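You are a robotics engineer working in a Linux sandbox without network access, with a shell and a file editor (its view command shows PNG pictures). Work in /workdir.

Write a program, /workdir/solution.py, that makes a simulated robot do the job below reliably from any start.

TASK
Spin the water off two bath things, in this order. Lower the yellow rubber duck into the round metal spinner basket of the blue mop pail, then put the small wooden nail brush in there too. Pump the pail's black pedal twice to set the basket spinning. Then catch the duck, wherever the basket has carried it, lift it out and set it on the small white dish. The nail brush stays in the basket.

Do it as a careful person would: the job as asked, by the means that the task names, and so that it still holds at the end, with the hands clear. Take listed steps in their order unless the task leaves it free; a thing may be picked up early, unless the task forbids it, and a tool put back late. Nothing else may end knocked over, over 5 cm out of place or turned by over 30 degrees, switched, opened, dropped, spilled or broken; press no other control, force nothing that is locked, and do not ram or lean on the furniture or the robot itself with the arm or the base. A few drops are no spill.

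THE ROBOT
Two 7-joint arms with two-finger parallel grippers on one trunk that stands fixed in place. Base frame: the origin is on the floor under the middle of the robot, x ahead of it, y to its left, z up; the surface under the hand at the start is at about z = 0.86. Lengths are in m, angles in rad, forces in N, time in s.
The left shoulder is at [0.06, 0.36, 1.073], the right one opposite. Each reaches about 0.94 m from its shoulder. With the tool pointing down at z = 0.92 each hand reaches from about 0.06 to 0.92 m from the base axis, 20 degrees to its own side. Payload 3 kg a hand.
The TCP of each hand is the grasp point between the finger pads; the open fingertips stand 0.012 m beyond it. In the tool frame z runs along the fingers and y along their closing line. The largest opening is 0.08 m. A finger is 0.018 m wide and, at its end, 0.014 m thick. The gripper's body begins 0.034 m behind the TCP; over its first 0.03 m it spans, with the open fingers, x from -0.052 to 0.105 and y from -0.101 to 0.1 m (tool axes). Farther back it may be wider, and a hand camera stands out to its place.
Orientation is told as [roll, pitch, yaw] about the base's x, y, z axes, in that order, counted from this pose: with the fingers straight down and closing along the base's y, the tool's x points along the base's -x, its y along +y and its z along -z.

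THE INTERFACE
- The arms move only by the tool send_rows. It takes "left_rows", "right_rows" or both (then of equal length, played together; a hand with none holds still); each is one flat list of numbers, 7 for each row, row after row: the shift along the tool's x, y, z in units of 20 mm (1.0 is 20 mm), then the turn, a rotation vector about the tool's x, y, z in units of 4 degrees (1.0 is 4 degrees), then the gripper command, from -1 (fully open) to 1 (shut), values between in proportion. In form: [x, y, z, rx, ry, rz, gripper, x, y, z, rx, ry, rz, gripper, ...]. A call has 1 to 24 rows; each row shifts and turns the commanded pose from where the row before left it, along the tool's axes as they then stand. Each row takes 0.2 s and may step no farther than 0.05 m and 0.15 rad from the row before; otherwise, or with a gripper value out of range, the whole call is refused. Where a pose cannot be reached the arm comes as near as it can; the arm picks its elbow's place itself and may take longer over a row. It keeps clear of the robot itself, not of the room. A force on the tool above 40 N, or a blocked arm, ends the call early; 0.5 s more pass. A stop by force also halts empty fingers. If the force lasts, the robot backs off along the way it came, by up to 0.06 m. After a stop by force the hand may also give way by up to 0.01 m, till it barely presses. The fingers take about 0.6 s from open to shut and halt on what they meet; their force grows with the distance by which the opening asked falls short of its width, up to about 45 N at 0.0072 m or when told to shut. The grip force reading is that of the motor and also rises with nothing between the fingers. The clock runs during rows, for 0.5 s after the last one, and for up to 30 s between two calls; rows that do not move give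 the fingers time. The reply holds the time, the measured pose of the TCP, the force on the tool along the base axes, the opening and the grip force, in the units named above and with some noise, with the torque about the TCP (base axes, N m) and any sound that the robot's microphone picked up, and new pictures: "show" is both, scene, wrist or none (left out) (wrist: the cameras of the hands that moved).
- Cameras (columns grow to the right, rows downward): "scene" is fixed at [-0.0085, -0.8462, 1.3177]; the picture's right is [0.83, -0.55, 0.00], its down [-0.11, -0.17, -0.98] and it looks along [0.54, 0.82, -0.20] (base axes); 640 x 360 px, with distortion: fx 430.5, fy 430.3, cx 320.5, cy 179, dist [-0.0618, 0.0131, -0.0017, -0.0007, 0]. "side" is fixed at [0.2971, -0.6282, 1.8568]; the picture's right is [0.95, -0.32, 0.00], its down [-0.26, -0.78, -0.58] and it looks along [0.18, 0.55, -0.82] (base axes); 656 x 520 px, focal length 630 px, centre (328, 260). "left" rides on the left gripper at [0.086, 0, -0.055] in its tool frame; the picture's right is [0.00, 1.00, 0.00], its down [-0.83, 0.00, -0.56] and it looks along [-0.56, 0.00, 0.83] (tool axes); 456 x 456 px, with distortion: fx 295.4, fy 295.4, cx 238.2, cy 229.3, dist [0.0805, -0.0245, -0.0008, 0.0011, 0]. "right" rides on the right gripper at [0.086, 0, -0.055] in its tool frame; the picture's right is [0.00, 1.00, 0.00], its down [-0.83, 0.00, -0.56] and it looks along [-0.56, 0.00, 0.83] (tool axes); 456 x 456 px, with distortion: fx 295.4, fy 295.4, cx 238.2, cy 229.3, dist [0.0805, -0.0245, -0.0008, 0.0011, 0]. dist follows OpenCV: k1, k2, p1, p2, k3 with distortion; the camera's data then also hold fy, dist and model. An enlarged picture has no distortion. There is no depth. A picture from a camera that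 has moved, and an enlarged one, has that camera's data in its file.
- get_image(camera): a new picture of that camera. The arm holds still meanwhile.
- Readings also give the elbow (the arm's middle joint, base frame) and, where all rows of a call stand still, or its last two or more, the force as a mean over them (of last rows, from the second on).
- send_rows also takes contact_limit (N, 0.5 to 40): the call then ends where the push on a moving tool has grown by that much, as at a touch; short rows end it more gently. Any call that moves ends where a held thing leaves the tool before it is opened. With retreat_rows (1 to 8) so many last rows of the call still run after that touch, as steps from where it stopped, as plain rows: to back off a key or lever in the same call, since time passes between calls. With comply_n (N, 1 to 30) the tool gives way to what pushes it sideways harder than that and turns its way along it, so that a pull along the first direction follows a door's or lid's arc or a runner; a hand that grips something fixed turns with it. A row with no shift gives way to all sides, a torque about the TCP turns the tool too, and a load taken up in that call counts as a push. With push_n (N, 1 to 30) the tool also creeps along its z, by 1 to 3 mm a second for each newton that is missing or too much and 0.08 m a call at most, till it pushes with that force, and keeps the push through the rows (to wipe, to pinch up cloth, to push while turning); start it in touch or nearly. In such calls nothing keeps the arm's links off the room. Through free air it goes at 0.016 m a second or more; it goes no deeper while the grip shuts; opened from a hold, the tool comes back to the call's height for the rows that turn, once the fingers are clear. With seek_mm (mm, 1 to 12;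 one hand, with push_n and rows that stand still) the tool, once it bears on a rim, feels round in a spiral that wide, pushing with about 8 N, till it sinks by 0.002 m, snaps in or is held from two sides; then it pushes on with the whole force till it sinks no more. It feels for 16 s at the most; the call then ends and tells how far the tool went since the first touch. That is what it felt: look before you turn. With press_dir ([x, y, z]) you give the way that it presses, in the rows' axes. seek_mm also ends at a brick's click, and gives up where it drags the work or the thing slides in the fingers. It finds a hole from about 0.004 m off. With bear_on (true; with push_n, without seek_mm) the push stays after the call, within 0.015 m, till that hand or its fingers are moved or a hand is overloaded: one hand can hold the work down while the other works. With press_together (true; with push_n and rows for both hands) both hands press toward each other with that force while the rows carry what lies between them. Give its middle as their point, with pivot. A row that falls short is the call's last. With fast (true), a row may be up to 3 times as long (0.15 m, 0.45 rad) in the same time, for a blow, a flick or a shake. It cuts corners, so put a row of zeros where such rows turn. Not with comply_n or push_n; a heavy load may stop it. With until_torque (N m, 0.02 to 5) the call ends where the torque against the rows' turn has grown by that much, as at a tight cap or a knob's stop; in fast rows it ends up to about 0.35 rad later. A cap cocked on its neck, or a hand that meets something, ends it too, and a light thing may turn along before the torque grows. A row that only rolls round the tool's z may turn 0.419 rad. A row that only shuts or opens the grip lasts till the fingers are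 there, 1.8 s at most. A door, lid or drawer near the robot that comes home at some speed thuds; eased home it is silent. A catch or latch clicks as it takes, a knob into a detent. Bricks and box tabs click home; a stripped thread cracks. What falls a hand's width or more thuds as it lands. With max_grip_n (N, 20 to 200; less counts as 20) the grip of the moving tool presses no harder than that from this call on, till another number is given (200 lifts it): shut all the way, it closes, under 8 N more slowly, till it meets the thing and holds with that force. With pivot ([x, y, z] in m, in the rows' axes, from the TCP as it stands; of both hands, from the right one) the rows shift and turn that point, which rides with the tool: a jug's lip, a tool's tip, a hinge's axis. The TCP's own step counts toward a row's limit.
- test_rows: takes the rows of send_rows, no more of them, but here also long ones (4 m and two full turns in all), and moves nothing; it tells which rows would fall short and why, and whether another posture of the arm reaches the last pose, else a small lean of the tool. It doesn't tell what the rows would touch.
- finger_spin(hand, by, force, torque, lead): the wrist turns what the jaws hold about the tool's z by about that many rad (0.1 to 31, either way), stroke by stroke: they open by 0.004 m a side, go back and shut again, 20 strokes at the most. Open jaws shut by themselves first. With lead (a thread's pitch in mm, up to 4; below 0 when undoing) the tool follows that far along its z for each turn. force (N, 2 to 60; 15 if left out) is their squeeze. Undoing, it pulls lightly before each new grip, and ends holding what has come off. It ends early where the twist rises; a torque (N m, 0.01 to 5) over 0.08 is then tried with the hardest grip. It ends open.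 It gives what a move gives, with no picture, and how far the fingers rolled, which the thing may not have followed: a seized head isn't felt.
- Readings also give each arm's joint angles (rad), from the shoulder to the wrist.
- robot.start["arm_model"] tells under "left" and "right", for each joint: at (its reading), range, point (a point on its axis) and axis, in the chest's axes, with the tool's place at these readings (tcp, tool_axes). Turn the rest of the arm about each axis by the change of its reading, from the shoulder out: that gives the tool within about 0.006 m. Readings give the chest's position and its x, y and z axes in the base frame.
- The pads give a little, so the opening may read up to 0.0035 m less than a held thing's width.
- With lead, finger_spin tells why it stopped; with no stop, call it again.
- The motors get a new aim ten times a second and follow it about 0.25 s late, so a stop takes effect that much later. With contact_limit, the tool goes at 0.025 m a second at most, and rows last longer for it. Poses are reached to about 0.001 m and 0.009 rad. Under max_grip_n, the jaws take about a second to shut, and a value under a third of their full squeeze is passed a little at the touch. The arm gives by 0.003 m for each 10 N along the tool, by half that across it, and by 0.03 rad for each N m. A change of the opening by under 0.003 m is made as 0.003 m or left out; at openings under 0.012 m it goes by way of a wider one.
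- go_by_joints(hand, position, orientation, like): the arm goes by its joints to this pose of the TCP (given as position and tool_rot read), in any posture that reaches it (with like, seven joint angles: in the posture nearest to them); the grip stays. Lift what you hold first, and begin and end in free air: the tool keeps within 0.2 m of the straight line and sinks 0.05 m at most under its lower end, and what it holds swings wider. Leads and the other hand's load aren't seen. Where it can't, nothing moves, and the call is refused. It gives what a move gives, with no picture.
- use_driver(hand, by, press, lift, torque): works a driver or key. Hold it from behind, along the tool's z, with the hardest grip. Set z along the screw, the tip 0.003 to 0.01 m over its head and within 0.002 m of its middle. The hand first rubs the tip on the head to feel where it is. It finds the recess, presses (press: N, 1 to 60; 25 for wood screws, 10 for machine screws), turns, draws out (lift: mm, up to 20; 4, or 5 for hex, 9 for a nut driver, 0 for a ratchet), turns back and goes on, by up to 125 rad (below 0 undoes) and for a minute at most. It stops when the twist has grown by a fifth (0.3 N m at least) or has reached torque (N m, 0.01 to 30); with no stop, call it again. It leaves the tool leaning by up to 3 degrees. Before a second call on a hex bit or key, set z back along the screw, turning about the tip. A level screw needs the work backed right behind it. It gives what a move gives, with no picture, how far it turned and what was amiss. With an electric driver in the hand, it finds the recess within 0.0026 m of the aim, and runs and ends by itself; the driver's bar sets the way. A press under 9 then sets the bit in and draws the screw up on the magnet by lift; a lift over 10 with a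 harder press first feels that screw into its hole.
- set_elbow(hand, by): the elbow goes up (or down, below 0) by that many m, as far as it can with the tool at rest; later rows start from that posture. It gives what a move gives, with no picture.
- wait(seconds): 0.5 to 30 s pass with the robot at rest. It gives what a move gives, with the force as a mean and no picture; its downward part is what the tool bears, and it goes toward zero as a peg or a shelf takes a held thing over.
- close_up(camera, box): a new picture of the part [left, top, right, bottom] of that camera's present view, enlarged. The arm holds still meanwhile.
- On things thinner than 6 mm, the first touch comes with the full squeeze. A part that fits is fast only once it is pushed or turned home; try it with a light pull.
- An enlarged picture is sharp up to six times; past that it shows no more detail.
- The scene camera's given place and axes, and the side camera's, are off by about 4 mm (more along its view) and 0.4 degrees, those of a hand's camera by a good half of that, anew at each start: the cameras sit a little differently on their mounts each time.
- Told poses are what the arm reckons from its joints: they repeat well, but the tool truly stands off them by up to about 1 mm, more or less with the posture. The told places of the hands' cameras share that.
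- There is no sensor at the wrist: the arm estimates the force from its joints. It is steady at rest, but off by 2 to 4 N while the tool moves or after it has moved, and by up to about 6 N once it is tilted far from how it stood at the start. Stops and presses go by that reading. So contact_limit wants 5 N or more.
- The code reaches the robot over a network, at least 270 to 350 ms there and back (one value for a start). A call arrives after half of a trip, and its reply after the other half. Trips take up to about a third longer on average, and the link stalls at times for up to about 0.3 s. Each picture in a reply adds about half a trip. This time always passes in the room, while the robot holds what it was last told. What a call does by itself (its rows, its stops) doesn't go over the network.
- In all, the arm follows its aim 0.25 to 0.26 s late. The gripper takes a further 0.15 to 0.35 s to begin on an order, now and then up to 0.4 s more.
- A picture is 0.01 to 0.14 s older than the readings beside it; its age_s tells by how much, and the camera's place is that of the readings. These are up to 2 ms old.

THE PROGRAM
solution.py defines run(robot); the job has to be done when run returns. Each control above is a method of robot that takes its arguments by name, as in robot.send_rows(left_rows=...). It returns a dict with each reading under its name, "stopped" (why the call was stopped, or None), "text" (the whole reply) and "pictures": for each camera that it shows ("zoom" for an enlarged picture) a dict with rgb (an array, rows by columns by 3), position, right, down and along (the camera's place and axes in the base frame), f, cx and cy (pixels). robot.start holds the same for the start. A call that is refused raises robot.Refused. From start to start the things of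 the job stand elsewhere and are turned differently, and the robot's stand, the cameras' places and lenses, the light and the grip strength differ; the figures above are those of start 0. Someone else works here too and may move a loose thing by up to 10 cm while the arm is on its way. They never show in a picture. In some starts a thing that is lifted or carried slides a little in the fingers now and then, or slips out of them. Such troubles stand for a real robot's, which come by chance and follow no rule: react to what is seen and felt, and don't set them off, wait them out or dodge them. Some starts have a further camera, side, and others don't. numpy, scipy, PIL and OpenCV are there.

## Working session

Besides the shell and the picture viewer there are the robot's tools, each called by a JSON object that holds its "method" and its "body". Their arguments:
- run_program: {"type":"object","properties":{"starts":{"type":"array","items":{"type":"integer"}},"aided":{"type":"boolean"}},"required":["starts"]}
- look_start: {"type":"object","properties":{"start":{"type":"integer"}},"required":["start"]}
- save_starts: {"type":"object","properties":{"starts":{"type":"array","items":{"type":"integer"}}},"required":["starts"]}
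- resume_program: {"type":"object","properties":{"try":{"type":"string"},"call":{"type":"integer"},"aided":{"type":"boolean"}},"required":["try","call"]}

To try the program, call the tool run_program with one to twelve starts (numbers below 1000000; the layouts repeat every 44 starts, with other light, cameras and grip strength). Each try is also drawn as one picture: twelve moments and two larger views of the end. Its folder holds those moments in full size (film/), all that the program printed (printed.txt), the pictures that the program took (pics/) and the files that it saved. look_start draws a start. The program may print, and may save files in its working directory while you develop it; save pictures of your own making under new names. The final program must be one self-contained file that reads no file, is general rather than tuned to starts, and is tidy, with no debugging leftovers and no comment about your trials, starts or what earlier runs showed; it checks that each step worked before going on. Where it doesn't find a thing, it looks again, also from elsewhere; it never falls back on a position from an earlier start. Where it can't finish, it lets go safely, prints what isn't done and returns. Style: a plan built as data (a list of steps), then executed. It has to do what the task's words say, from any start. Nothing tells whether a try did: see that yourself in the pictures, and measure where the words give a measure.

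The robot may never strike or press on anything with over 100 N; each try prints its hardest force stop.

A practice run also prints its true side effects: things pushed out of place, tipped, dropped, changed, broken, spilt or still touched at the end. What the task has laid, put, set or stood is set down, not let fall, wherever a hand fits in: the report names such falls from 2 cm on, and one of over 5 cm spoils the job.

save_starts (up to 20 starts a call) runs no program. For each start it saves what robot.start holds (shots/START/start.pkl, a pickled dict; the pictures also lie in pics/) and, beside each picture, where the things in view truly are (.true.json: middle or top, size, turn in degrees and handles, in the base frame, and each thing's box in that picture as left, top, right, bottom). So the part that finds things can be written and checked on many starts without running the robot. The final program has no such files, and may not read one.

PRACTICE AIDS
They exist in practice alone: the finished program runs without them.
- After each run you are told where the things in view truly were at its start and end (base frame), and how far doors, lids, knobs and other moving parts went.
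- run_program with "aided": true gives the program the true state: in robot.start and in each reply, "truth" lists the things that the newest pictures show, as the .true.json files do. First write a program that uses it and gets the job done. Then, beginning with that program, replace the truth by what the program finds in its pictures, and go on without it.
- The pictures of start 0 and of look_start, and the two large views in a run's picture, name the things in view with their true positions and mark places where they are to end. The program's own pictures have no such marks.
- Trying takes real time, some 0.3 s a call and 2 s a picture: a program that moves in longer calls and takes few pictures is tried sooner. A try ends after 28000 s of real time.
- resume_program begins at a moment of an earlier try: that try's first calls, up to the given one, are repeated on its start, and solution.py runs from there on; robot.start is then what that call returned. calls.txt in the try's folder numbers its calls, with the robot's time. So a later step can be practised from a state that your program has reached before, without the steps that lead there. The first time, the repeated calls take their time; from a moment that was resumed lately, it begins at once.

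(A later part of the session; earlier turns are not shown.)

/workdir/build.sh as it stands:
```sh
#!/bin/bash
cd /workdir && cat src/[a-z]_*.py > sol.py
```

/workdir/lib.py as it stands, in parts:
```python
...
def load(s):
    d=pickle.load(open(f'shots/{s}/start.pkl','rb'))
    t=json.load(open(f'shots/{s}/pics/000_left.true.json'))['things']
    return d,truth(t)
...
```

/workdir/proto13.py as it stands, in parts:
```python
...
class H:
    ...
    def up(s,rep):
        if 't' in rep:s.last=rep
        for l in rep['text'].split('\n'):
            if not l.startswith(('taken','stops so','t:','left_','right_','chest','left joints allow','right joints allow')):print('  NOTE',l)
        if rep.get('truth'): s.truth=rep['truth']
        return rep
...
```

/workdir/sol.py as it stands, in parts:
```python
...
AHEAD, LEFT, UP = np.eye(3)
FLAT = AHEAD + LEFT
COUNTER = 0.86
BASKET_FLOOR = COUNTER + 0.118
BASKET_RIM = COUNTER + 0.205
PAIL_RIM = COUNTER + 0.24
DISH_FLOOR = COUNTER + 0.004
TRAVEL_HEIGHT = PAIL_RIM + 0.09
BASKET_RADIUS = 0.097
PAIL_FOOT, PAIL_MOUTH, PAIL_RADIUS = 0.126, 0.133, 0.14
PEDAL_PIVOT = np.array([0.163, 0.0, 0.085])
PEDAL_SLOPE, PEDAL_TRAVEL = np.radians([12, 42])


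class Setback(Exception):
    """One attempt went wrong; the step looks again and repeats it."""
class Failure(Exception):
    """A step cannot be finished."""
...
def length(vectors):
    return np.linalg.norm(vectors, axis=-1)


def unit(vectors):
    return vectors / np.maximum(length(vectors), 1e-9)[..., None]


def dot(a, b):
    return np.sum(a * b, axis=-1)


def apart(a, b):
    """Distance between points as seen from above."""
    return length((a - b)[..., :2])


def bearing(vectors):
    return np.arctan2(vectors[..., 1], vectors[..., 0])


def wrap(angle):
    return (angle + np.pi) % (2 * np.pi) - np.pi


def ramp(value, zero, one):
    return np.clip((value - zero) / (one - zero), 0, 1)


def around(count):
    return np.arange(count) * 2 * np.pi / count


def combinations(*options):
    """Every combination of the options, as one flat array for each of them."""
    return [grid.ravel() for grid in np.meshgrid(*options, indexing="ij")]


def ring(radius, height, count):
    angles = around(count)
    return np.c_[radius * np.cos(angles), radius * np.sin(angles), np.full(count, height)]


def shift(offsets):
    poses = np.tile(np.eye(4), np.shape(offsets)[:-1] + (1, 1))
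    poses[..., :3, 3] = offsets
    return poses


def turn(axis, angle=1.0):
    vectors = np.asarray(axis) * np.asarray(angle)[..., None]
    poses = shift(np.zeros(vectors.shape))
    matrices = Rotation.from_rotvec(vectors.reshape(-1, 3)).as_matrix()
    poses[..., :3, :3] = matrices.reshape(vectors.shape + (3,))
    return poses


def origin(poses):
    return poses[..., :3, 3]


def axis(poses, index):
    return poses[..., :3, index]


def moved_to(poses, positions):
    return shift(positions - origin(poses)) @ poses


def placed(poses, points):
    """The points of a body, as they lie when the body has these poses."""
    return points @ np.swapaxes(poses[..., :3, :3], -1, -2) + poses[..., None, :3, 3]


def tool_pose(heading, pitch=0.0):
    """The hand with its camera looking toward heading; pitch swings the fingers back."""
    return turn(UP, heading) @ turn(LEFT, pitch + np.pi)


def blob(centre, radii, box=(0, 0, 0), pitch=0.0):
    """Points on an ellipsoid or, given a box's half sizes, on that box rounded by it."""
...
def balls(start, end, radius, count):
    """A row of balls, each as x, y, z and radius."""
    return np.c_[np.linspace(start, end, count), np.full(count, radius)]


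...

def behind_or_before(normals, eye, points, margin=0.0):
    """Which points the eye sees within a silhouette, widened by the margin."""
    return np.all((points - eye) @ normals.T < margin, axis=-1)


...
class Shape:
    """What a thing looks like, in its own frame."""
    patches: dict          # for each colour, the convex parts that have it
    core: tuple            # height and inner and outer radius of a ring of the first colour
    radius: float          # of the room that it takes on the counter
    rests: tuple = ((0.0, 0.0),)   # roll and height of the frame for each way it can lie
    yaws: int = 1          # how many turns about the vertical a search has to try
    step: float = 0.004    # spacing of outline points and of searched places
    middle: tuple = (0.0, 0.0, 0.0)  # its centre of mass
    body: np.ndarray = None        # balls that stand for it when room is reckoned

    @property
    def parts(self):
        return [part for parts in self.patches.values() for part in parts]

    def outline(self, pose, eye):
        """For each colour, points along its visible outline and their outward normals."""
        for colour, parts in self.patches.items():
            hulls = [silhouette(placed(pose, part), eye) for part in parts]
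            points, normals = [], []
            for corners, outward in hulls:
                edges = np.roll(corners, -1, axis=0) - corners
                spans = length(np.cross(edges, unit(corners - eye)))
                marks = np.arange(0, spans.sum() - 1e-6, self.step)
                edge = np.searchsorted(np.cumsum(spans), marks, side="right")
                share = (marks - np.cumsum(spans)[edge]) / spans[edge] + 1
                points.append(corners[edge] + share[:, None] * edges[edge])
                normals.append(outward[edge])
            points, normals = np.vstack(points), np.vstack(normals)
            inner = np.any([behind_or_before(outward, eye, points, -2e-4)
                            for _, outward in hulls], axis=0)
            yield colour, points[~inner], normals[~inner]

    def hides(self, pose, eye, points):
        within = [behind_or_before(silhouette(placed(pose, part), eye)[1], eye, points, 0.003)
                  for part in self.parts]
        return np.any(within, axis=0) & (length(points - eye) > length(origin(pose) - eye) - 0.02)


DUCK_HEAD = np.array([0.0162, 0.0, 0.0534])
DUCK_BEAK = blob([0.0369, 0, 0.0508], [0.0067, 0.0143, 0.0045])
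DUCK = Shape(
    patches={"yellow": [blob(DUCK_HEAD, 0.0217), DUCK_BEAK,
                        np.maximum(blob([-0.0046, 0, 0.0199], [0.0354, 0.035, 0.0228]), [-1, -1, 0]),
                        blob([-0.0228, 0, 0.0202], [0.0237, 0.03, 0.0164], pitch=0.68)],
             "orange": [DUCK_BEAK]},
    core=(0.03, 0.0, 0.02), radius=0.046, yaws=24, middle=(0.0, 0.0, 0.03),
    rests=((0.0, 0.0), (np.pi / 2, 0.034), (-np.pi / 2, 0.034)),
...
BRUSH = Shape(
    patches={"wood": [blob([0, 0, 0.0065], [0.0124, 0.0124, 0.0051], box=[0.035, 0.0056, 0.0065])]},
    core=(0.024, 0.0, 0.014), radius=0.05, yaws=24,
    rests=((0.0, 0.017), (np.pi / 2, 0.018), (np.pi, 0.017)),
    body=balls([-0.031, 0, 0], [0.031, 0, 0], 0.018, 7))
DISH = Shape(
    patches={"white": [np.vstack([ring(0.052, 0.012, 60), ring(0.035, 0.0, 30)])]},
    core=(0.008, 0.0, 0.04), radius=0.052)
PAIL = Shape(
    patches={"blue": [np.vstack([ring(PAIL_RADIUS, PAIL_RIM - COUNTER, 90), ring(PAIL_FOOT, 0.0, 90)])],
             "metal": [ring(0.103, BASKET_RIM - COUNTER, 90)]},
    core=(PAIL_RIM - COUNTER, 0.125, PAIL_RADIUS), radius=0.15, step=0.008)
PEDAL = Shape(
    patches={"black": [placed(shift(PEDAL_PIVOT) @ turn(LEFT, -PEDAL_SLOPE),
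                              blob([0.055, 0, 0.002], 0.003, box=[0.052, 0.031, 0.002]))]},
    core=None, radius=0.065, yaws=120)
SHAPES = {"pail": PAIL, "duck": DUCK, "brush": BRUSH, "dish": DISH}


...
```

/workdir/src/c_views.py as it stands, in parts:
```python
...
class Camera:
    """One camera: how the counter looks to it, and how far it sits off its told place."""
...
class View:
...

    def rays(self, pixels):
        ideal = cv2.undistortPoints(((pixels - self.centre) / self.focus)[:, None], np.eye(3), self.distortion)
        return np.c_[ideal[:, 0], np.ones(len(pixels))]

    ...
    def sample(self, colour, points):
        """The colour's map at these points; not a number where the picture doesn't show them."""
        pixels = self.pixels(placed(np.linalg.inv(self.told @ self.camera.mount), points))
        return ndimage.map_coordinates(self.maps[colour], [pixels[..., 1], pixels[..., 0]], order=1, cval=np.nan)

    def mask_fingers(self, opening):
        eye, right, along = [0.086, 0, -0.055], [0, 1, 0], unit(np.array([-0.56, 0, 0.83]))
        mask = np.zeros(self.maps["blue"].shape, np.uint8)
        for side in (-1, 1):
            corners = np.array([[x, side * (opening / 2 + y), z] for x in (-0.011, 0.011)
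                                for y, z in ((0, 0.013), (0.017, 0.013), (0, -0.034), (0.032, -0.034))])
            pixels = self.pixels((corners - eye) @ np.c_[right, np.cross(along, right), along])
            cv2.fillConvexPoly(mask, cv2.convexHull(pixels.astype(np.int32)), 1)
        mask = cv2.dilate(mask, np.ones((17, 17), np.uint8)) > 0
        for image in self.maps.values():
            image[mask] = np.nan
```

View /workdir/view/b.png

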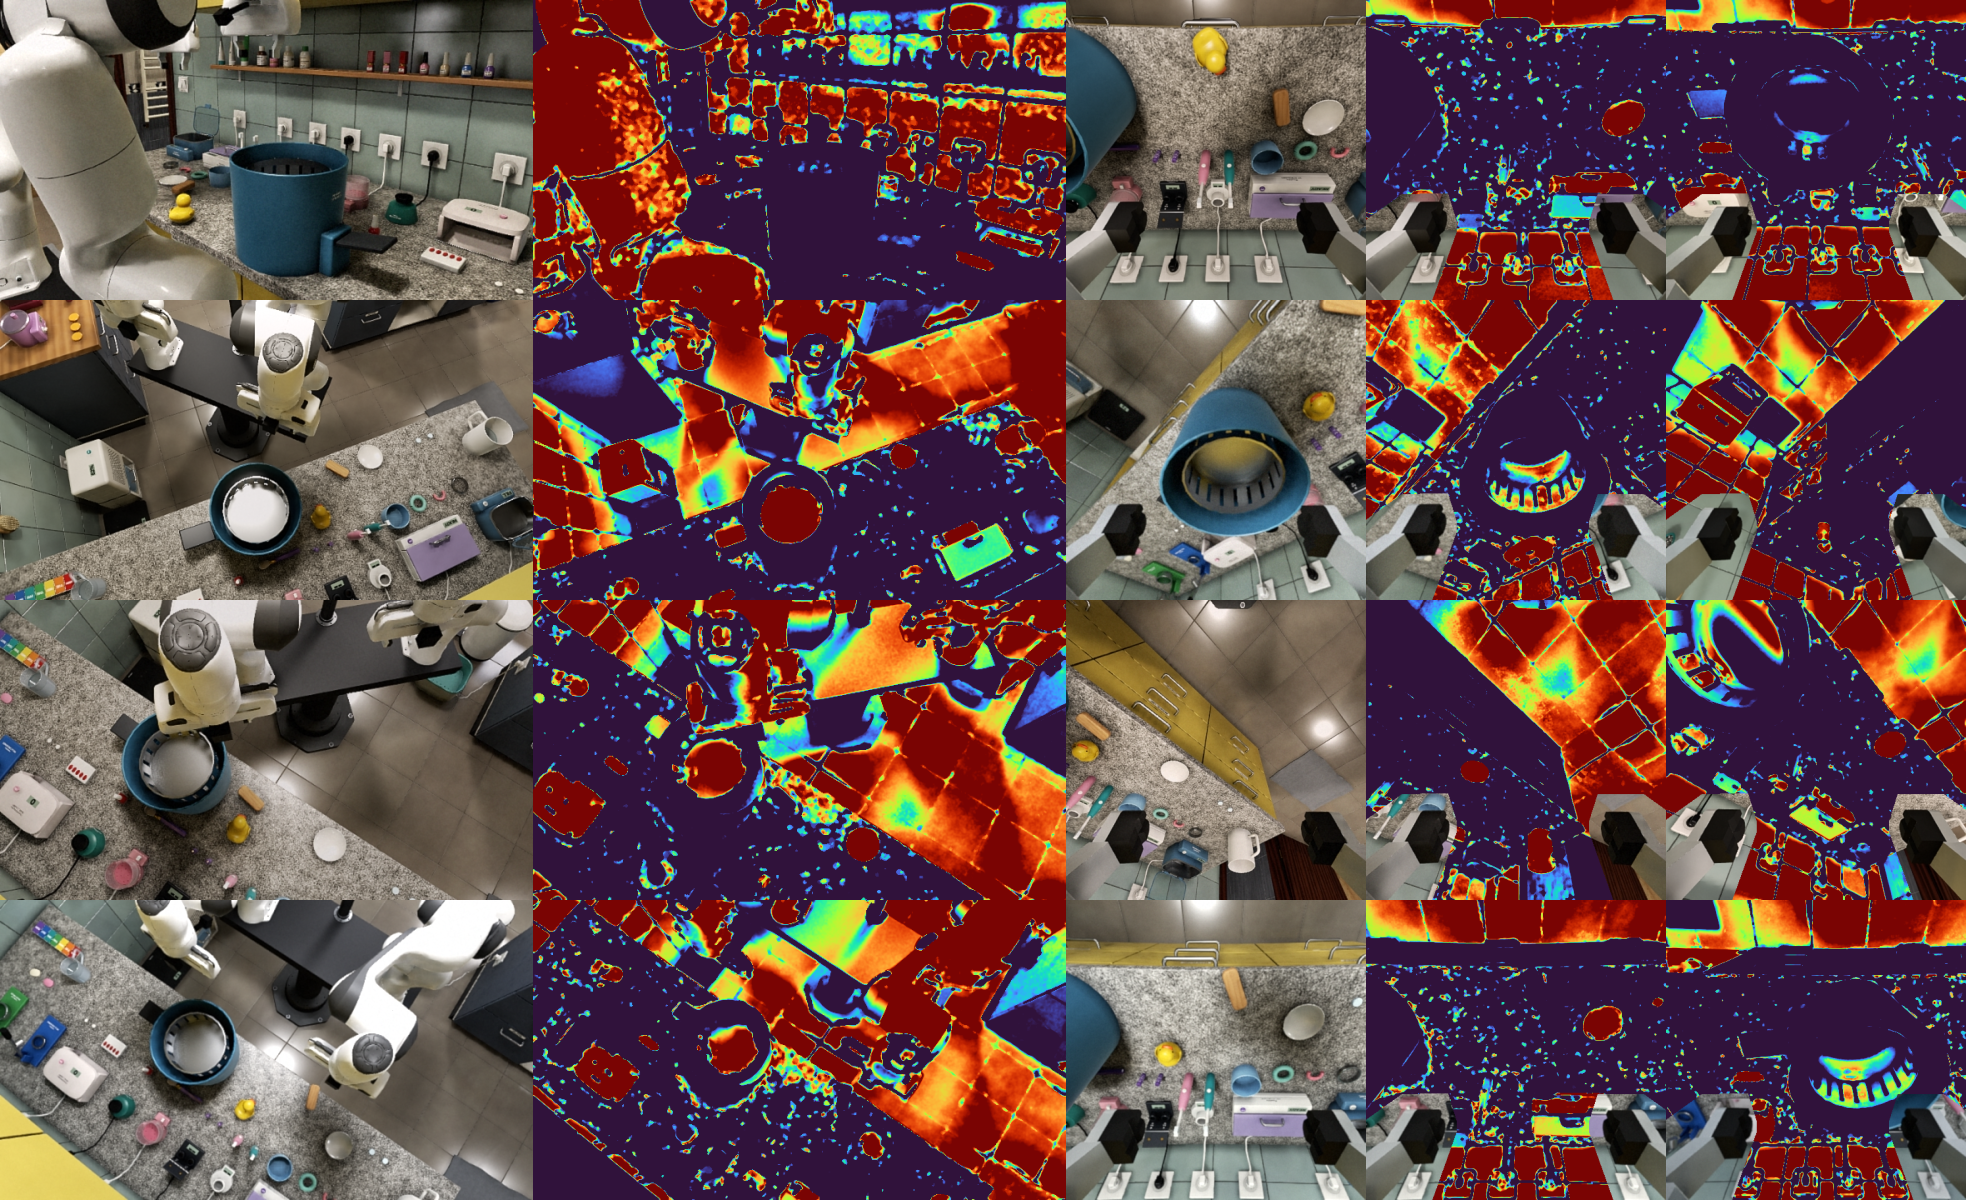

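View /workdir/view/a.png

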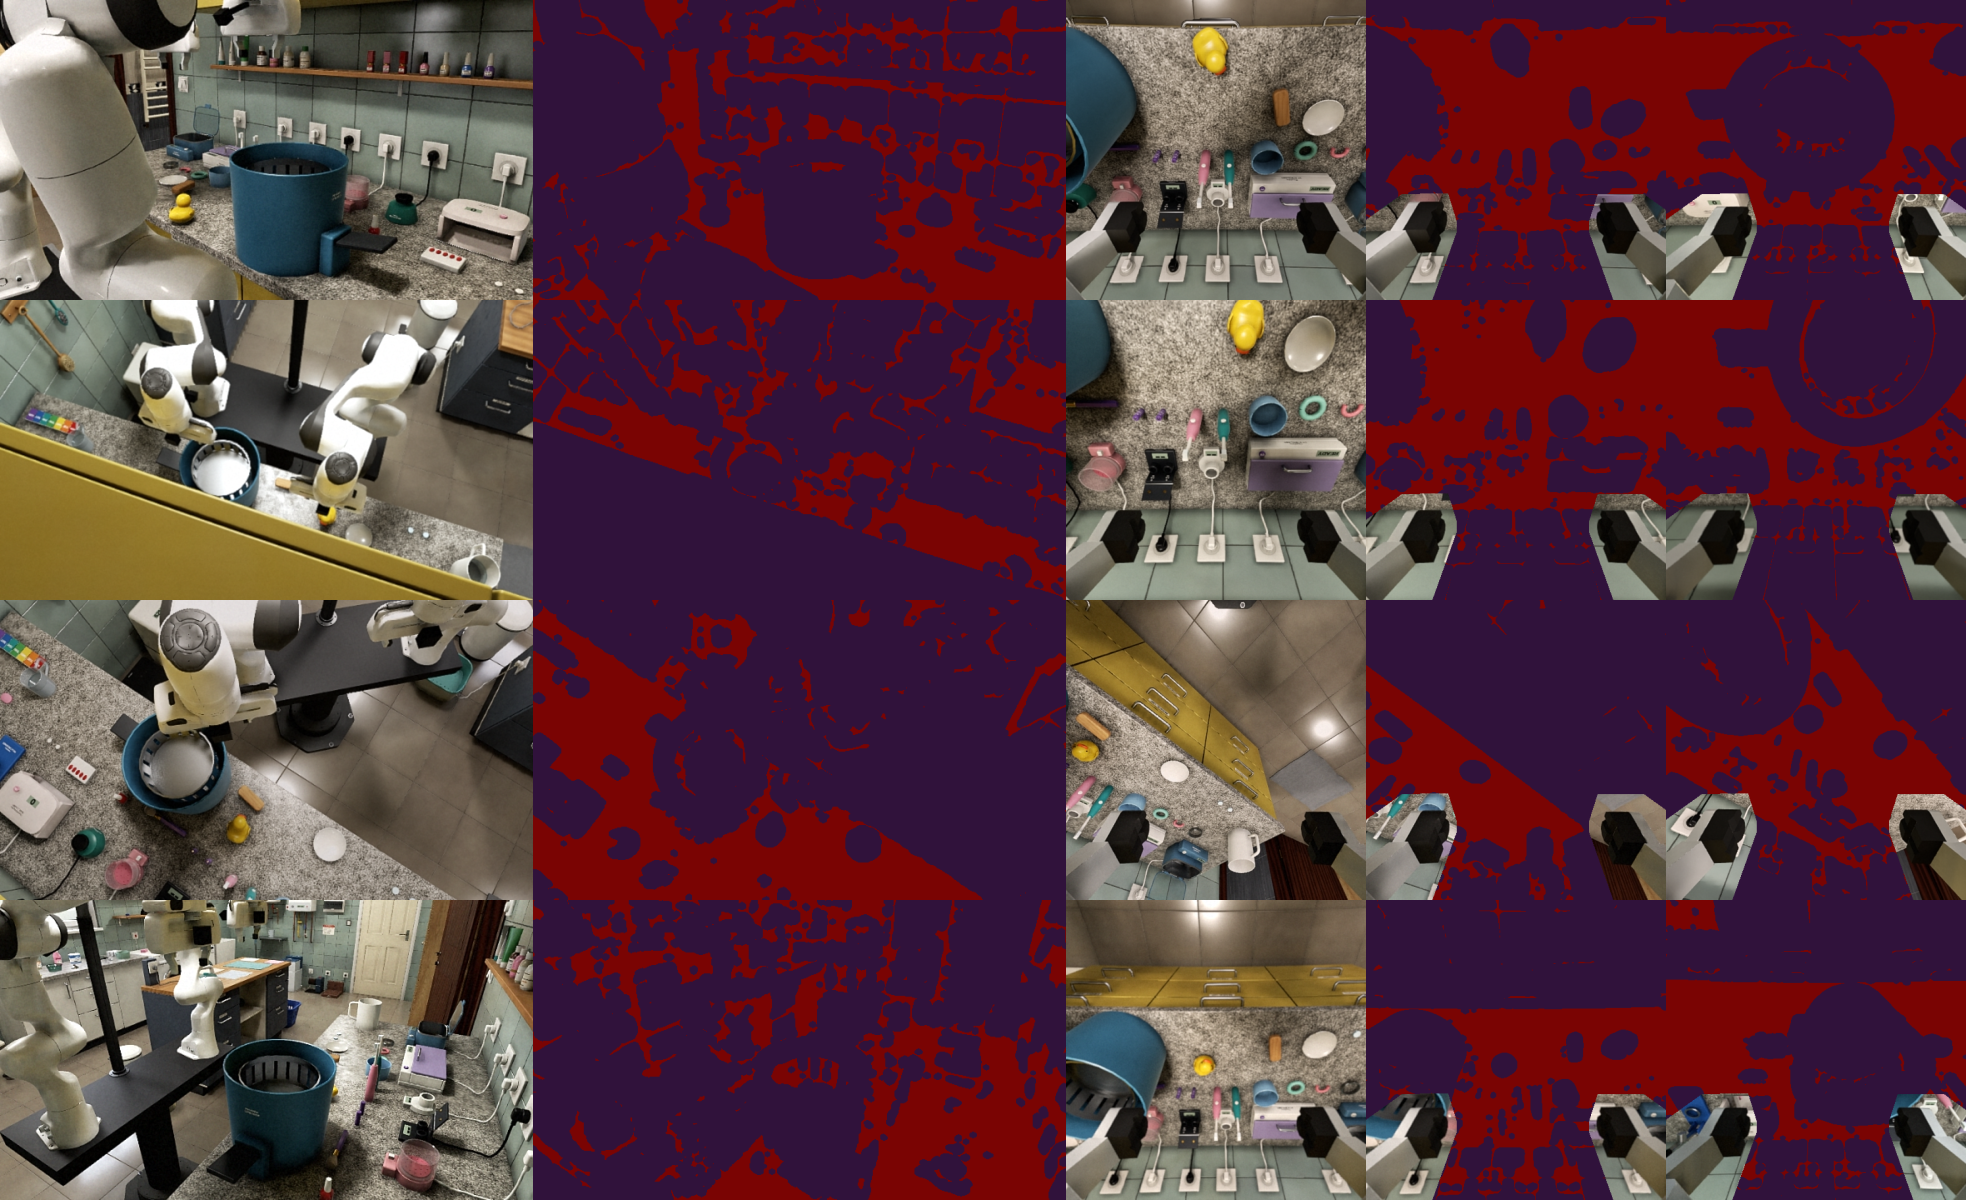

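```bash
cd /workdir && python3 - <<'EOF'
import lib,numpy as np
d,t=lib.load(0)
m=d['arm_model'];print(m.keys(),m['left'].keys());np.set_printoptions(precision=4,suppress=True)
for k,v in m['left'].items():print(k,np.array(v))
print(d['chest position'],d['chest axes'],d.keys())
S,E,W=[np.array(m['left']['point'][i]) for i in(1,3,5)]
dd=np.linalg.norm(W-S);al=np.arccos((dd**2+.3928**2-.3266**2)/(2*dd*.3928));ch=(W-S)/dd
print(np.degrees(al),np.degrees(np.arccos(ch@np.array(m['left']['axis'][4]))))
print({k:(type(v),getattr(v,'shape',None)) for k,v in d['pictures']['left'].items()})
EOF
```

```text
dict_keys(['left', 'right']) dict_keys(['at', 'range', 'point', 'axis', 'slides', 'tcp', 'tool_axes'])
at [ 0.3388 -0.0766  0.1422  1.4296  0.0119  1.7879  0.4829]
range [[-2.8623  2.8623]
 [-1.7279  1.7279]
 [-2.8623  2.8623]
 [ 0.1047  3.0369]
 [-2.8623  2.8623]
 [-0.576   3.1241]
 [-3.6477  2.0769]]
point [[0.06   0.36   0.    ]
 [0.06   0.36   0.    ]
 [0.0372 0.368  0.3151]
 [0.1101 0.3299 0.3213]
 [0.426  0.1632 0.4846]
 [0.426  0.1632 0.4846]
 [0.5039 0.1222 0.3776]]
axis [[ 0.      0.     -1.    ]
 [ 0.3324  0.9431  0.    ]
 [ 0.0722 -0.0255 -0.9971]
 [ 0.4624  0.8866  0.0109]
 [-0.8648  0.4536 -0.2154]
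 [ 0.4647  0.8855 -0.0007]
 [ 0.0004  0.0006  1.    ]]
slides [False False False False False False False]
tcp [0.5038 0.1222 0.2776]
tool_axes [[-1.      0.0003  0.0004]
 [ 0.0003  1.     -0.0006]
 [-0.0004 -0.0006 -1.    ]]
[-0.0, -0.0, 1.073] [[1.0, 0.0, 0.0], [0.0, 1.0, 0.0], [0.0, 0.0, 1.0]] dict_keys(['stopped', 'text', 't', 'left_position', 'left_tool_rot', 'left_contact_force', 'left_ft_torque', 'left_grip_width', 'left_grip_force', 'left_joint angles', 'left_elbow', 'right_position', 'right_tool_rot', 'right_contact_force', 'right_ft_torque', 'right_grip_width', 'right_grip_force', 'right_joint angles', 'right_elbow', 'chest position', 'chest axes', 'pictures', 'arm_model'])
24.829907861395707 143.05054223967883
{'position': (<class 'numpy.ndarray'>, (3,)), 'right': (<class 'numpy.ndarray'>, (3,)), 'down': (<class 'numpy.ndarray'>, (3,)), 'along': (<class 'numpy.ndarray'>, (3,)), 'f': (<class 'float'>, None), 'cx': (<class 'float'>, None), 'cy': (<class 'float'>, None), 'fy': (<class 'float'>, None), 'dist': (<class 'numpy.ndarray'>, (5,)), 'model': (<class 'str'>, None), 'age_s': (<class 'float'>, None), 'rgb': (<class 'numpy.ndarray'>, (456, 456, 3))}
```

```bash
cd /workdir && cat > src/d_scene.py <<'EOF'
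# ------------------------------------------------------------------------------- scene

class Counter:
    """The counter's front edge, and how high the other things on it stand."""

    CELL = 0.01
    LEVELS = 9      # what stands higher than so many cells counts as high as the pail
    CORNER = np.array([-0.1, -1.15, COUNTER])

    def __init__(self):
        self.cells = self.CORNER + self.CELL * np.moveaxis(np.mgrid[:135, :230, :1], 0, -1)[:, :, 0]
        self.levels = np.full(self.cells.shape[:2], self.LEVELS)
        self.seen_bare = np.zeros(self.levels.shape, bool)
        self.inward, self.edge, self.field = AHEAD, 0.0, None

    def depth(self, points):
        """How far the points lie behind the front edge."""
        return points @ self.inward - self.edge

    def carve(self, view):
        """Nothing stands in the way of a ray that ends on bare counter."""
        self.seen_bare |= view.sample("bare", self.cells) > 0.9
        for level in reversed(range(self.LEVELS)):
            self.levels[(self.levels > level) & (view.sample("bare", self.cells + UP * level * self.CELL) > 0.9)] = level
        self.field = None
        bare = self.cells[ndimage.binary_opening(self.seen_bare, np.ones((7, 7)))]
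        if len(bare):
            inwards = ring(1.0, 0.0, 360)[abs(wrap(around(360))) < 1.4]
            depths = bare @ inwards.T
            edges = np.percentile(depths, 0.3, axis=0)
            straightest = np.argmax(np.sum(depths < edges + 0.03, axis=0))
            self.inward, self.edge = inwards[straightest], edges[straightest] - self.CELL

    def clear(self, centre, radius):
        """Takes a thing of the job out of the map."""
        self.levels[apart(self.cells, centre) < radius] = 0
        self.field = None

    def room(self, points):
        """Distance from the points to whatever else stands on the counter."""
        if self.field is None:
            levels = np.where(self.levels < self.LEVELS, self.levels, (PAIL_RIM - COUNTER) / self.CELL)
            levels[(self.depth(self.cells) < 0.04) | (self.levels < 2)] = 0
            self.field = ndimage.distance_transform_edt(np.arange(36) >= levels[..., None]) * self.CELL
        index = np.moveaxis(points - self.CORNER, -1, 0) / self.CELL
        return ndimage.map_coordinates(self.field, index, order=1, mode="nearest") - self.CELL / 2

    def free_spots(self):
        """Places on bare counter with room for a thing."""
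        spots = self.cells[::3, ::3][ndimage.binary_erosion(self.levels < 2, iterations=5)[::3, ::3]]
        return spots[(self.depth(spots) > 0.06) & (self.depth(spots) < 0.25)]

    def lookouts(self):
        """Places all along the front of the counter."""
        return (self.edge + 0.14) * self.inward + np.outer(np.arange(-1.0, 1.01, 0.25), np.cross(UP, self.inward)) + UP * COUNTER


class Scene:
    """Where the things of the job are, and how to find them in views."""

    SLACK_AT_REST = np.array([0.01, 0.01, 1e-4, 1e-3, 1e-3, 0.2])
    SLACK_IN_HAND = np.array([0.006, 0.001, 0.002, 0.03, 0.12, 0.2])

    def __init__(self):
        self.counter = Counter()
        self.poses = {}

    def note(self, name, pose):
        self.poses[name] = pose
        self.counter.clear(self.spot(name), SHAPES[name].radius + 0.02)

    def spot(self, name):
        return SHAPES[name].centre(self.poses[name])

    def in_pail(self, point):
        return apart(point, self.spot("pail")) < PAIL_MOUTH

    def floor_under(self, shape, point):
        if shape not in (DUCK, BRUSH):
            return COUNTER
        if self.in_pail(point):
            return BASKET_FLOOR
        return DISH_FLOOR if "dish" in self.poses and apart(point, self.spot("dish")) < 0.03 else COUNTER

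    def behind_pail(self, eye, points):
        """Which points the pail or its basket hides from the eye."""
        if "pail" not in self.poses:
            return np.zeros(points.shape[:-1], bool)
        centre, rays = self.spot("pail"), eye - points

        def rising_to(height):
            return points + rays * np.clip((height - points[..., 2:]) / np.maximum(rays[..., 2:], 1e-3), 0, 1)

        run = (rising_to(PAIL_RIM) - points) * FLAT
        share = np.clip(dot(centre - points, run) / (dot(run, run) + 1e-9), 0, 1)
        wall = PAIL_FOOT + (PAIL_RADIUS - PAIL_FOOT) * share + 0.003
        from_outside = apart(points + share[..., None] * run, centre) < wall
        from_inside = (apart(points + run, centre) > PAIL_MOUTH - 0.003) | (
            (points[..., 2] < BASKET_RIM - 0.005) & (apart(rising_to(BASKET_RIM), centre) > BASKET_RADIUS - 0.003))
        return np.where(apart(points, centre) < PAIL_FOOT - 0.01, from_inside, from_outside)

    def outlines(self, shape, pose, views):
        """The unhidden pieces of a shape's outline, as view, colour, points and normals."""
        for view in views:
            eye = view.eye
            for colour, points, normals in shape.outline(pose, eye):
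                hidden = self.behind_pail(eye, points) & (shape is not PAIL)
                for name in self.poses.keys() & {"duck", "brush"}:
                    if SHAPES[name] is not shape and apart(self.spot(name), origin(pose)) < 0.15:
                        hidden |= SHAPES[name].hides(self.poses[name], eye, points)
                if not hidden.all():
                    yield view, colour, points[~hidden], normals[~hidden]

    def contrast(self, shape, pose, views, offsets=np.zeros((1, 3)), width=0.002):
        """How much more of its colour lies inside the outline than outside, for each offset."""
        total, count = np.zeros((2, len(offsets)))
        for view, colour, points, normals in self.outlines(shape, pose, views):
            across = normals * max(width, 2.5 * view.pixel_size(origin(pose)))
            points = points + offsets[:, None]
            drop = view.sample(colour, points - across) - view.sample(colour, points + across)
            total += np.nansum(drop, axis=1)
            count += np.isfinite(drop).sum(axis=1)
        return total / (count + 10)

    def refine(self, shape, pose, views, slack, frame=np.eye(4)):
        """Draws the outline onto the nearest edges; slack limits each shift and turn in the frame's axes."""
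        axes, drift = frame[:3, :3], np.zeros(6)
        for reach in (0.008, 0.006, 0.004, 0.003):
            rows, misses = [np.diag(1 / slack)], [-drift / slack]
            steps = np.linspace(-reach, reach, 17)
            for view, colour, points, normals in self.outlines(shape, pose, views):
                pixel = view.pixel_size(origin(pose))
                lines = points[:, None] + normals[:, None] * steps[:, None]
                across = normals[:, None] * max(1.2 * pixel, steps[1] - steps[0])
                drop = view.sample(colour, lines - across) - view.sample(colour, lines + across)
                seen = np.isfinite(drop).all(axis=1)
                drop, points, normals = np.maximum(drop[seen], 0), points[seen], normals[seen]
                votes = (drop * (1 - 0.5 * (steps / reach) ** 2)) ** 4 + 1e-12
                miss = votes @ steps / votes.sum(axis=1)
                trust = ramp(drop.max(axis=1), 0.05, 0.3) / np.hypot(1, 2.5 * miss / reach) / (0.002 + 2 * pixel)
                rows.append(np.c_[normals @ axes, np.cross(points - origin(pose), normals) @ axes] * trust[:, None])
                misses.append(miss * trust)
            change = np.linalg.lstsq(np.vstack(rows), np.concatenate(misses), rcond=None)[0]
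            drift += change
            pose = moved_to(turn(axes @ change[3:]) @ pose, origin(pose) + axes @ change[:3])
        return Fit(self.contrast(shape, pose, views)[0], pose)

    def slide(self, shape, pose, views, first=AHEAD, second=LEFT):
        """The best of the poses that lie a few steps from this one along two directions."""
        steps = np.arange(-5, 6) * shape.step
        offsets = np.c_[tuple(combinations(steps, steps))] @ np.array([first, second])
        scores = self.contrast(shape, pose, views, offsets, shape.step)
        return Fit(scores.max(), shift(offsets[scores.argmax()]) @ pose)

    def track(self, name, views):
        """Fits a resting thing close to where it was last seen."""
        rough = self.slide(SHAPES[name], self.poses[name], views)
        return self.refine(SHAPES[name], rough.pose, views, self.SLACK_AT_REST)

    def track_in_hand(self, name, tool, view):
        rough = self.slide(SHAPES[name], self.poses[name], [view], axis(tool, 0), 0.3 * axis(tool, 2))
        return self.refine(SHAPES[name], rough.pose, [view], self.SLACK_IN_HAND, tool)

    def leads(self, shape, views, centre, radius, floor):
        """The places around the centre where a patch of the shape's colour has about its size."""
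        cell = 0.005
        height, inner, outer = shape.core
        span = np.arange(-radius - shape.radius, radius + shape.radius, cell)
        x, y = np.meshgrid(span, span, indexing="ij")
        points = np.stack([x + centre[0], y + centre[1], np.full(x.shape, floor + height)], axis=-1)
        layers = np.array([view.sample(next(iter(shape.patches)), points) for view in views])
        possible = np.hypot(x, y) < radius
        if shape is not PAIL:
            layers[np.array([self.behind_pail(view.eye, points) for view in views])] = np.nan
            depth = self.counter.depth(points)
            possible &= (self.in_pail(points) == (floor == BASKET_FLOOR)) & (depth > -0.12) & (depth < 0.4)
        colour = np.nansum(layers, axis=0) / (np.isfinite(layers).sum(axis=0) + 0.3)
        size = int((shape.radius + 0.025) / cell)
        spread = np.hypot(*np.mgrid[-size:size + 1, -size:size + 1]) * cell
        core, margin = (spread >= inner) & (spread <= outer), (spread > shape.radius) & (spread <= size * cell)
        merit = cv2.filter2D(colour, -1, core / core.sum() - 0.8 * margin / margin.sum()) * possible
        peaks = (merit == ndimage.maximum_filter(merit, 11)) & (merit > 0.08)
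        return list(points[peaks][np.argsort(-merit[peaks])[:3]])

    def match(self, shape, views, lead):
        """Tries each way for the shape to rest near the lead."""
        trials = []
        for roll, height in shape.rests:
            for yaw in around(shape.yaws):
                pose = shift(UP * (self.floor_under(shape, lead) + height)) @ turn(UP, yaw) @ turn(AHEAD, roll)
                trials.append(self.slide(shape, shift((lead - shape.centre(pose)) * FLAT) @ pose, views))
        trials.sort(key=lambda fit: -fit.score)
        return best_of(self.refine(shape, fit.pose, views, self.SLACK_AT_REST) for fit in trials[:5])

    def search(self, name, views, centre, radius):
        """The best fit of a thing within the radius of the centre, on the counter or in the basket."""
        shape = SHAPES[name]
        leads = self.leads(shape, views, centre, radius, COUNTER)
        if shape in (DUCK, BRUSH) and apart(centre, self.spot("pail")) < radius + BASKET_RADIUS:
            leads += self.leads(shape, views, self.spot("pail"), BASKET_RADIUS - 0.02, BASKET_FLOOR)
        return best_of(self.match(shape, views, lead) for lead in leads)

    def search_pedal(self, views):
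        """The best fit of the pedal, as a pose at the pail's foot that points along it."""
        poses = shift(self.spot("pail")) @ turn(UP, around(120))
        rough = best_of(Fit(self.contrast(PEDAL, pose, views, width=0.006)[0], pose) for pose in poses)
        return self.refine(PEDAL, rough.pose, views, self.SLACK_AT_REST * [0.3, 0.3, 1, 1, 1, 1])


EOF
python3 - <<'EOF'
p='/workdir/src/b_shapes.py';s=open(p).read()
s=s.replace('''    def outline(self, pose, eye):''','''    def centre(self, poses):
        return placed(poses, np.array([self.middle]))[..., 0, :]

    def outline(self, pose, eye):''')
s=s.replace("core=None, radius=0.065, yaws=120)","core=None, radius=0.065, middle=(0.215, 0.0, 0.095))")
s=s.replace('''"dish": DISH}
''','''"dish": DISH, "pedal": PEDAL}


@dataclass
class Fit:
    """A pose for a shape, and how well its outline then agrees with the pictures."""
    score: float = 0.0
    pose: np.ndarray = None

    @property
    def likely(self):
        return self.score > 0.15

    @property
    def sure(self):
        return self.score > 0.28


def best_of(fits):
    return max(fits, key=lambda fit: fit.score, default=Fit())
''')
s=s.replace("behind_or_before","in_silhouette")
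open(p,'w').write(s)
p='/workdir/src/c_views.py';s=open(p).read()
s=s.replace('''    def rays(self, pixels):''','''    def pixel_size(self, point):
        return length(point - self.eye) / self.focus[0]

    def rays(self, pixels):''')
s=s.replace('''        eye, right, along = [0.086, 0, -0.055], [0, 1, 0], unit(np.array([-0.56, 0, 0.83]))
''','''        along = np.array([-np.sin(CAMERA_SLANT), 0, np.cos(CAMERA_SLANT)])
''').replace("(corners - eye) @ np.c_[right, np.cross(along, right), along]","(corners - CAMERA_PLACE) @ np.c_[LEFT, np.cross(along, LEFT), along]")
open(p,'w').write(s)
p='/workdir/src/a_geometry.py';s=open(p).read()
s=s.replace('''np.radians([12, 42])
''','''np.radians([12, 42])
CAMERA_PLACE, CAMERA_SLANT = np.array([0.086, 0.0, -0.055]), np.radians(34)
WIDE_OPEN = 0.08
''')
open(p,'w').write(s)
EOF
cat > src/e_arm.py <<'EOF'
# -------------------------------------------------------------------------------- arms

FINGER = np.array([[0, 0.007, 0.004, 0.009], [0, 0.009, -0.009, 0.011], [0, 0.013, -0.023, 0.013]])
PALM = np.vstack([balls([x, -0.093, -0.042], [x, 0.093, -0.042], 0.008, 11) for x in (-0.01, 0.01)])
HAND = np.vstack([PALM,
                  balls([0, -0.081, -0.06], [0, 0.081, -0.06], 0.02, 7),
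                  balls([0, -0.072, -0.09], [0, 0.072, -0.09], 0.028, 5),
                  balls([0.05, 0, -0.075], [0.09, 0, -0.065], 0.022, 3),
                  balls([-0.037, -0.012, -0.062], [-0.037, 0.012, -0.062], 0.018, 2),
                  balls([0, 0, -0.135], [0, 0, -0.25], 0.05, 3)])
# Balls along the forearm: distance back from the wrist, offset toward the other arm, radius.
FOREARM = np.array([[0, 0, 0.064], [0, 0.07, 0.066], [0.07, 0.085, 0.055], [0.14, 0.07, 0.06],
                    [0.2, 0.02, 0.08], [0.28, 0, 0.085], [0.36, 0, 0.09]])


class Arm:
    """One arm: what it can reach, the room it takes, and its moves."""

    UPPER, FORE, ELBOW_OFFSET = 0.3266, 0.3928, np.radians(12.1)
    MAX_SPAN, MIN_RADIUS, MAX_TWIST = 0.705, 0.32, 2.62

    def __init__(self, robot, side):
        self.robot, self.side = robot, side
        self.sign = 1 if side == "left" else -1
        start = robot.start
        self.shoulder = start["chest position"] + np.dot(start["arm_model"][side]["point"][1], start["chest axes"])
        self.camera = Camera()
        self.read(start)
        self.goal, self.opening = self.pose, WIDE_OPEN

    def wrist(self, poses):
        """Where the wrist joint is, and the direction from it to the tool's axis."""
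        along = axis(poses, 2)
        hub = origin(poses) - 0.207 * along
        outward = unit(hub - self.shoulder - along * dot(hub - self.shoulder, along)[..., None])
        return hub - 0.088 * outward, outward

    def span(self, poses):
        return length(self.wrist(poses)[0] - self.shoulder)

    def twist(self, poses):
        """How far the last joint stands from the middle of its range."""
        outward, facing = self.wrist(poses)[1], -axis(poses, 0)
        angle = np.arctan2(dot(facing, np.cross(outward, axis(poses, 2))), dot(facing, outward))
        return wrap(angle + self.sign * np.pi / 4)

    def strain(self, poses):
        """A cost for awkward poses; infinite for those out of reach."""
        span, twist = self.span(poses), abs(self.twist(poses))
        outward = unit((origin(poses) - self.shoulder) * FLAT)
        lean = axis(poses, 2) * FLAT
        other_lean = lean - outward * np.maximum(dot(lean, outward), 0)[..., None]
        cost = 0.6 * ramp(span, 0.67, self.MAX_SPAN) + 0.05 * twist + length(lean) + 2 * dot(other_lean, other_lean)
        return np.where((span < self.MAX_SPAN) & (twist < self.MAX_TWIST) & (length(other_lean) < 0.6)
                        & (apart(origin(poses), self.shoulder) > self.MIN_RADIUS), cost, np.inf)

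    def eased(self, poses):
        """The poses, with the fingers swung outward where the arm would else be too short."""
        hinge = np.cross(unit((origin(poses) - self.shoulder) * FLAT), UP)
        for _ in range(3):
            lean = np.clip((self.span(poses) - self.MAX_SPAN) / 0.2, 0, 0.4)
            poses = moved_to(turn(hinge, lean) @ poses, origin(poses))
        return poses

    def bulk(self, poses, openings):
        """Centres and radii of balls that cover the fingers, the hand and the forearm."""
        fingers = [placed(poses, FINGER[:, :3] * [1, side, 1]) + (side * axis(poses, 1) * openings[..., None] / 2)[..., None, :]
                   for side in (-1, 1)]
        wrist = self.wrist(poses)[0][..., None, :]
        span, chord = length(wrist - self.shoulder)[..., None], unit(wrist - self.shoulder)
        bend = np.arccos(np.clip((span ** 2 + self.FORE ** 2 - self.UPPER ** 2) / (2 * span * self.FORE), -1, 1))
        across = unit(np.cross(chord, UP))
        back = np.cross(across, chord) * np.sin(bend + self.ELBOW_OFFSET) - chord * np.cos(bend + self.ELBOW_OFFSET)
        forearm = wrist + back * FOREARM[:, :1] + self.sign * across * FOREARM[:, 1:2]
        return (np.concatenate(fingers + [placed(poses, HAND[:, :3]), forearm], axis=-2),
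                np.r_[FINGER[:, 3], FINGER[:, 3], HAND[:, 3], FOREARM[:, 2]])

    def read(self, reply):
        self.reply = reply
        self.pose = shift(np.array(reply[self.side + "_position"]))
        self.pose[:3, :3] = Rotation.from_euler("xyz", reply[self.side + "_tool_rot"]).as_matrix() @ np.diag([-1, 1, -1])
        self.width = reply[self.side + "_grip_width"]

    @property
    def holding(self):
        return self.opening == 0 and self.width > 0.025 and self.reply[self.side + "_grip_force"] > 6

    def view(self, overview=False):
        """The hand camera's picture from the last reply."""
        picture = self.reply.get("pictures", {}).get(self.side) or self.robot.get_image(camera=self.side)["pictures"][self.side]
        return self.camera.view(picture, self.width, overview)

    def follow(self, poses, speed=0.18, rest=0, **options):
        """Plays rows through the poses, then rests for some rows; tells whether the tool got there."""
        grip, rows, waypoints = 1 - 2 * self.opening / WIDE_OPEN, [], []
        here = self.goal
        for there in poses:
            spin = Rotation.from_matrix(here[:3, :3].T @ there[:3, :3]).as_rotvec()
            step = origin(there) - origin(here)
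            count = int(max(length(step) / (0.2 * speed), length(spin) / 0.14) + 0.999) or 1
            for _ in range(count):
                rows.append([*(step @ here[:3, :3] / count / 0.02), *(spin / count / np.radians(4)), grip])
                here = shift(step / count) @ here @ turn(spin / count)
                waypoints.append(here)
        rows += [[0] * 6 + [grip]] * rest
        waypoints += [here] * rest
        for first in range(0, len(rows), 24):
            last = min(first + 24, len(rows))
            call = {key: value for key, value in options.items() if key != "show" or last == len(rows)}
            call[self.side + "_rows"] = [float(number) for row in rows[first:last] for number in row]
            self.read(self.robot.send_rows(**call))
            self.goal = waypoints[last - 1]
            if self.reply["stopped"] or length(origin(self.pose) - origin(self.goal)) > 0.02:
                self.goal = self.pose
                return False
        return True

    def move(self, poses, **options):
        if not self.follow(poses, **options):
            raise Setback(self.reply["stopped"] or f"the {self.side} arm fell short")

    def set_fingers(self, opening, **options):
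        self.opening = opening
        self.move([], rest=7 if opening == 0 else 5, **options)

    def route(self, goal):
        """Poses from here to the goal that keep the last joint within its range."""
        def split(pose):
            hinge = np.cross(axis(pose, 2), UP)
            lean = unit(hinge) * np.arccos(np.clip(-pose[2, 2], -1, 1))
            heading = bearing(-axis(turn(-lean) @ pose, 0))
            twist = wrap(heading - bearing(origin(pose) - self.shoulder) + self.sign * np.pi / 4)
            return np.r_[origin(pose), lean, twist - self.sign * np.pi / 4]

        start, end = split(self.goal), split(goal)
        count = int(max(length((end - start)[:3]) / 0.03, length((end - start)[3:]) / 0.12)) + 1
        mix = np.linspace(start, end, count + 1)[1:]
        spokes = (mix[:, :3] - self.shoulder) * FLAT
        positions = mix[:, :3] + unit(spokes) * np.maximum(self.MIN_RADIUS - length(spokes), 0)[:, None]
        return self.eased(shift(positions) @ turn(mix[:, 3:6]) @ tool_pose(bearing(spokes) + mix[:, 6]))

    def travel(self, goal, **options):
        self.move(self.route(self.eased(goal)), rest=2, **options)

    def park(self):
        outward = self.sign * np.pi / 4
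        goal = moved_to(tool_pose(outward), (self.shoulder + 0.36 * axis(turn(UP, outward), 0)) * FLAT + UP * (TRAVEL_HEIGHT + 0.06))
        if length(origin(goal) - origin(self.pose)) > 0.01:
            self.travel(goal)


EOF
cat > src/f_planner.py <<'EOF'
# ---------------------------------------------------------------------------- planning

HEADINGS = around(24)
PITCHES = np.arange(-4, 9) * 0.15


@dataclass
class Choice:
    """A pose for a hand, with its cost; thing is where the thing in that hand then is."""
    cost: float = np.inf
    arm: Arm = None
    tool: np.ndarray = None
    opening: float = WIDE_OPEN
    thing: np.ndarray = None


def only(allowed):
    return np.where(allowed, 0.0, np.inf)


def cheapest(costs, extra, bound=np.inf):
    """Index and sum of the least cost plus extra cost under the bound; extra is asked only as needed."""
    order, best = np.argsort(costs), None
    for first in range(0, len(order), 120):
        batch = order[first:first + 120]
        batch = batch[costs[batch] < bound]
        if not len(batch):
            break
        totals = costs[batch] + extra(batch)
        if totals.min() < bound:
            best, bound = batch[totals.argmin()], totals.min()
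    return best, bound


def duck_grips(pose):
    """Tool poses, openings, costs and the duck's poses once gripped: by its head or, lying, by its body."""
    heading, pitch, depth = combinations(bearing(axis(pose, 0)) + HEADINGS, PITCHES, [0.004, 0.007])
    tools = tool_pose(heading, pitch)
    head, body = placed(pose, np.array([DUCK_HEAD, [-0.014, 0, 0.021]]))
    closing, approach = axis(tools, 1) @ pose[:3, :3], axis(tools, 2) @ pose[:3, :3]
    by_head = only((abs(closing[:, 2]) < 0.2) & (approach[:, 2] < -0.8)) + 0.5 * closing[:, 0] ** 4
    by_body = only((abs(closing[:, 2]) > 0.95) & (abs(pitch) < 0.35)) + 1.0
    grips = np.r_[moved_to(tools, head - axis(tools, 2) * depth[:, None]),
                  moved_to(tools, body + UP * (0.017 + depth[:, None]))]
    costs = np.r_[by_head, by_body] + np.tile(150 * (depth - 0.004), 2)
    return grips, np.full(len(grips), 0.072), costs, np.broadcast_to(pose, grips.shape)


def brush_grips(pose):
    """The same for the brush: across its top; jaws that come askew turn it most of the way."""
    yaw = bearing(axis(pose, 0))
    heading, pitch, along = combinations(yaw + HEADINGS, PITCHES[abs(PITCHES) < 0.5],
                                         [-0.032, -0.025, -0.013, 0, 0.013, 0.025, 0.032])
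    skew = wrap(2 * (heading - yaw)) / 2
    points = origin(pose) + np.outer(along, axis(pose, 0)) + 0.016 * UP
    openings = np.minimum((0.036 + 0.018 * abs(np.sin(skew))) / np.cos(np.minimum(abs(skew), 1)) + 0.022, WIDE_OPEN)
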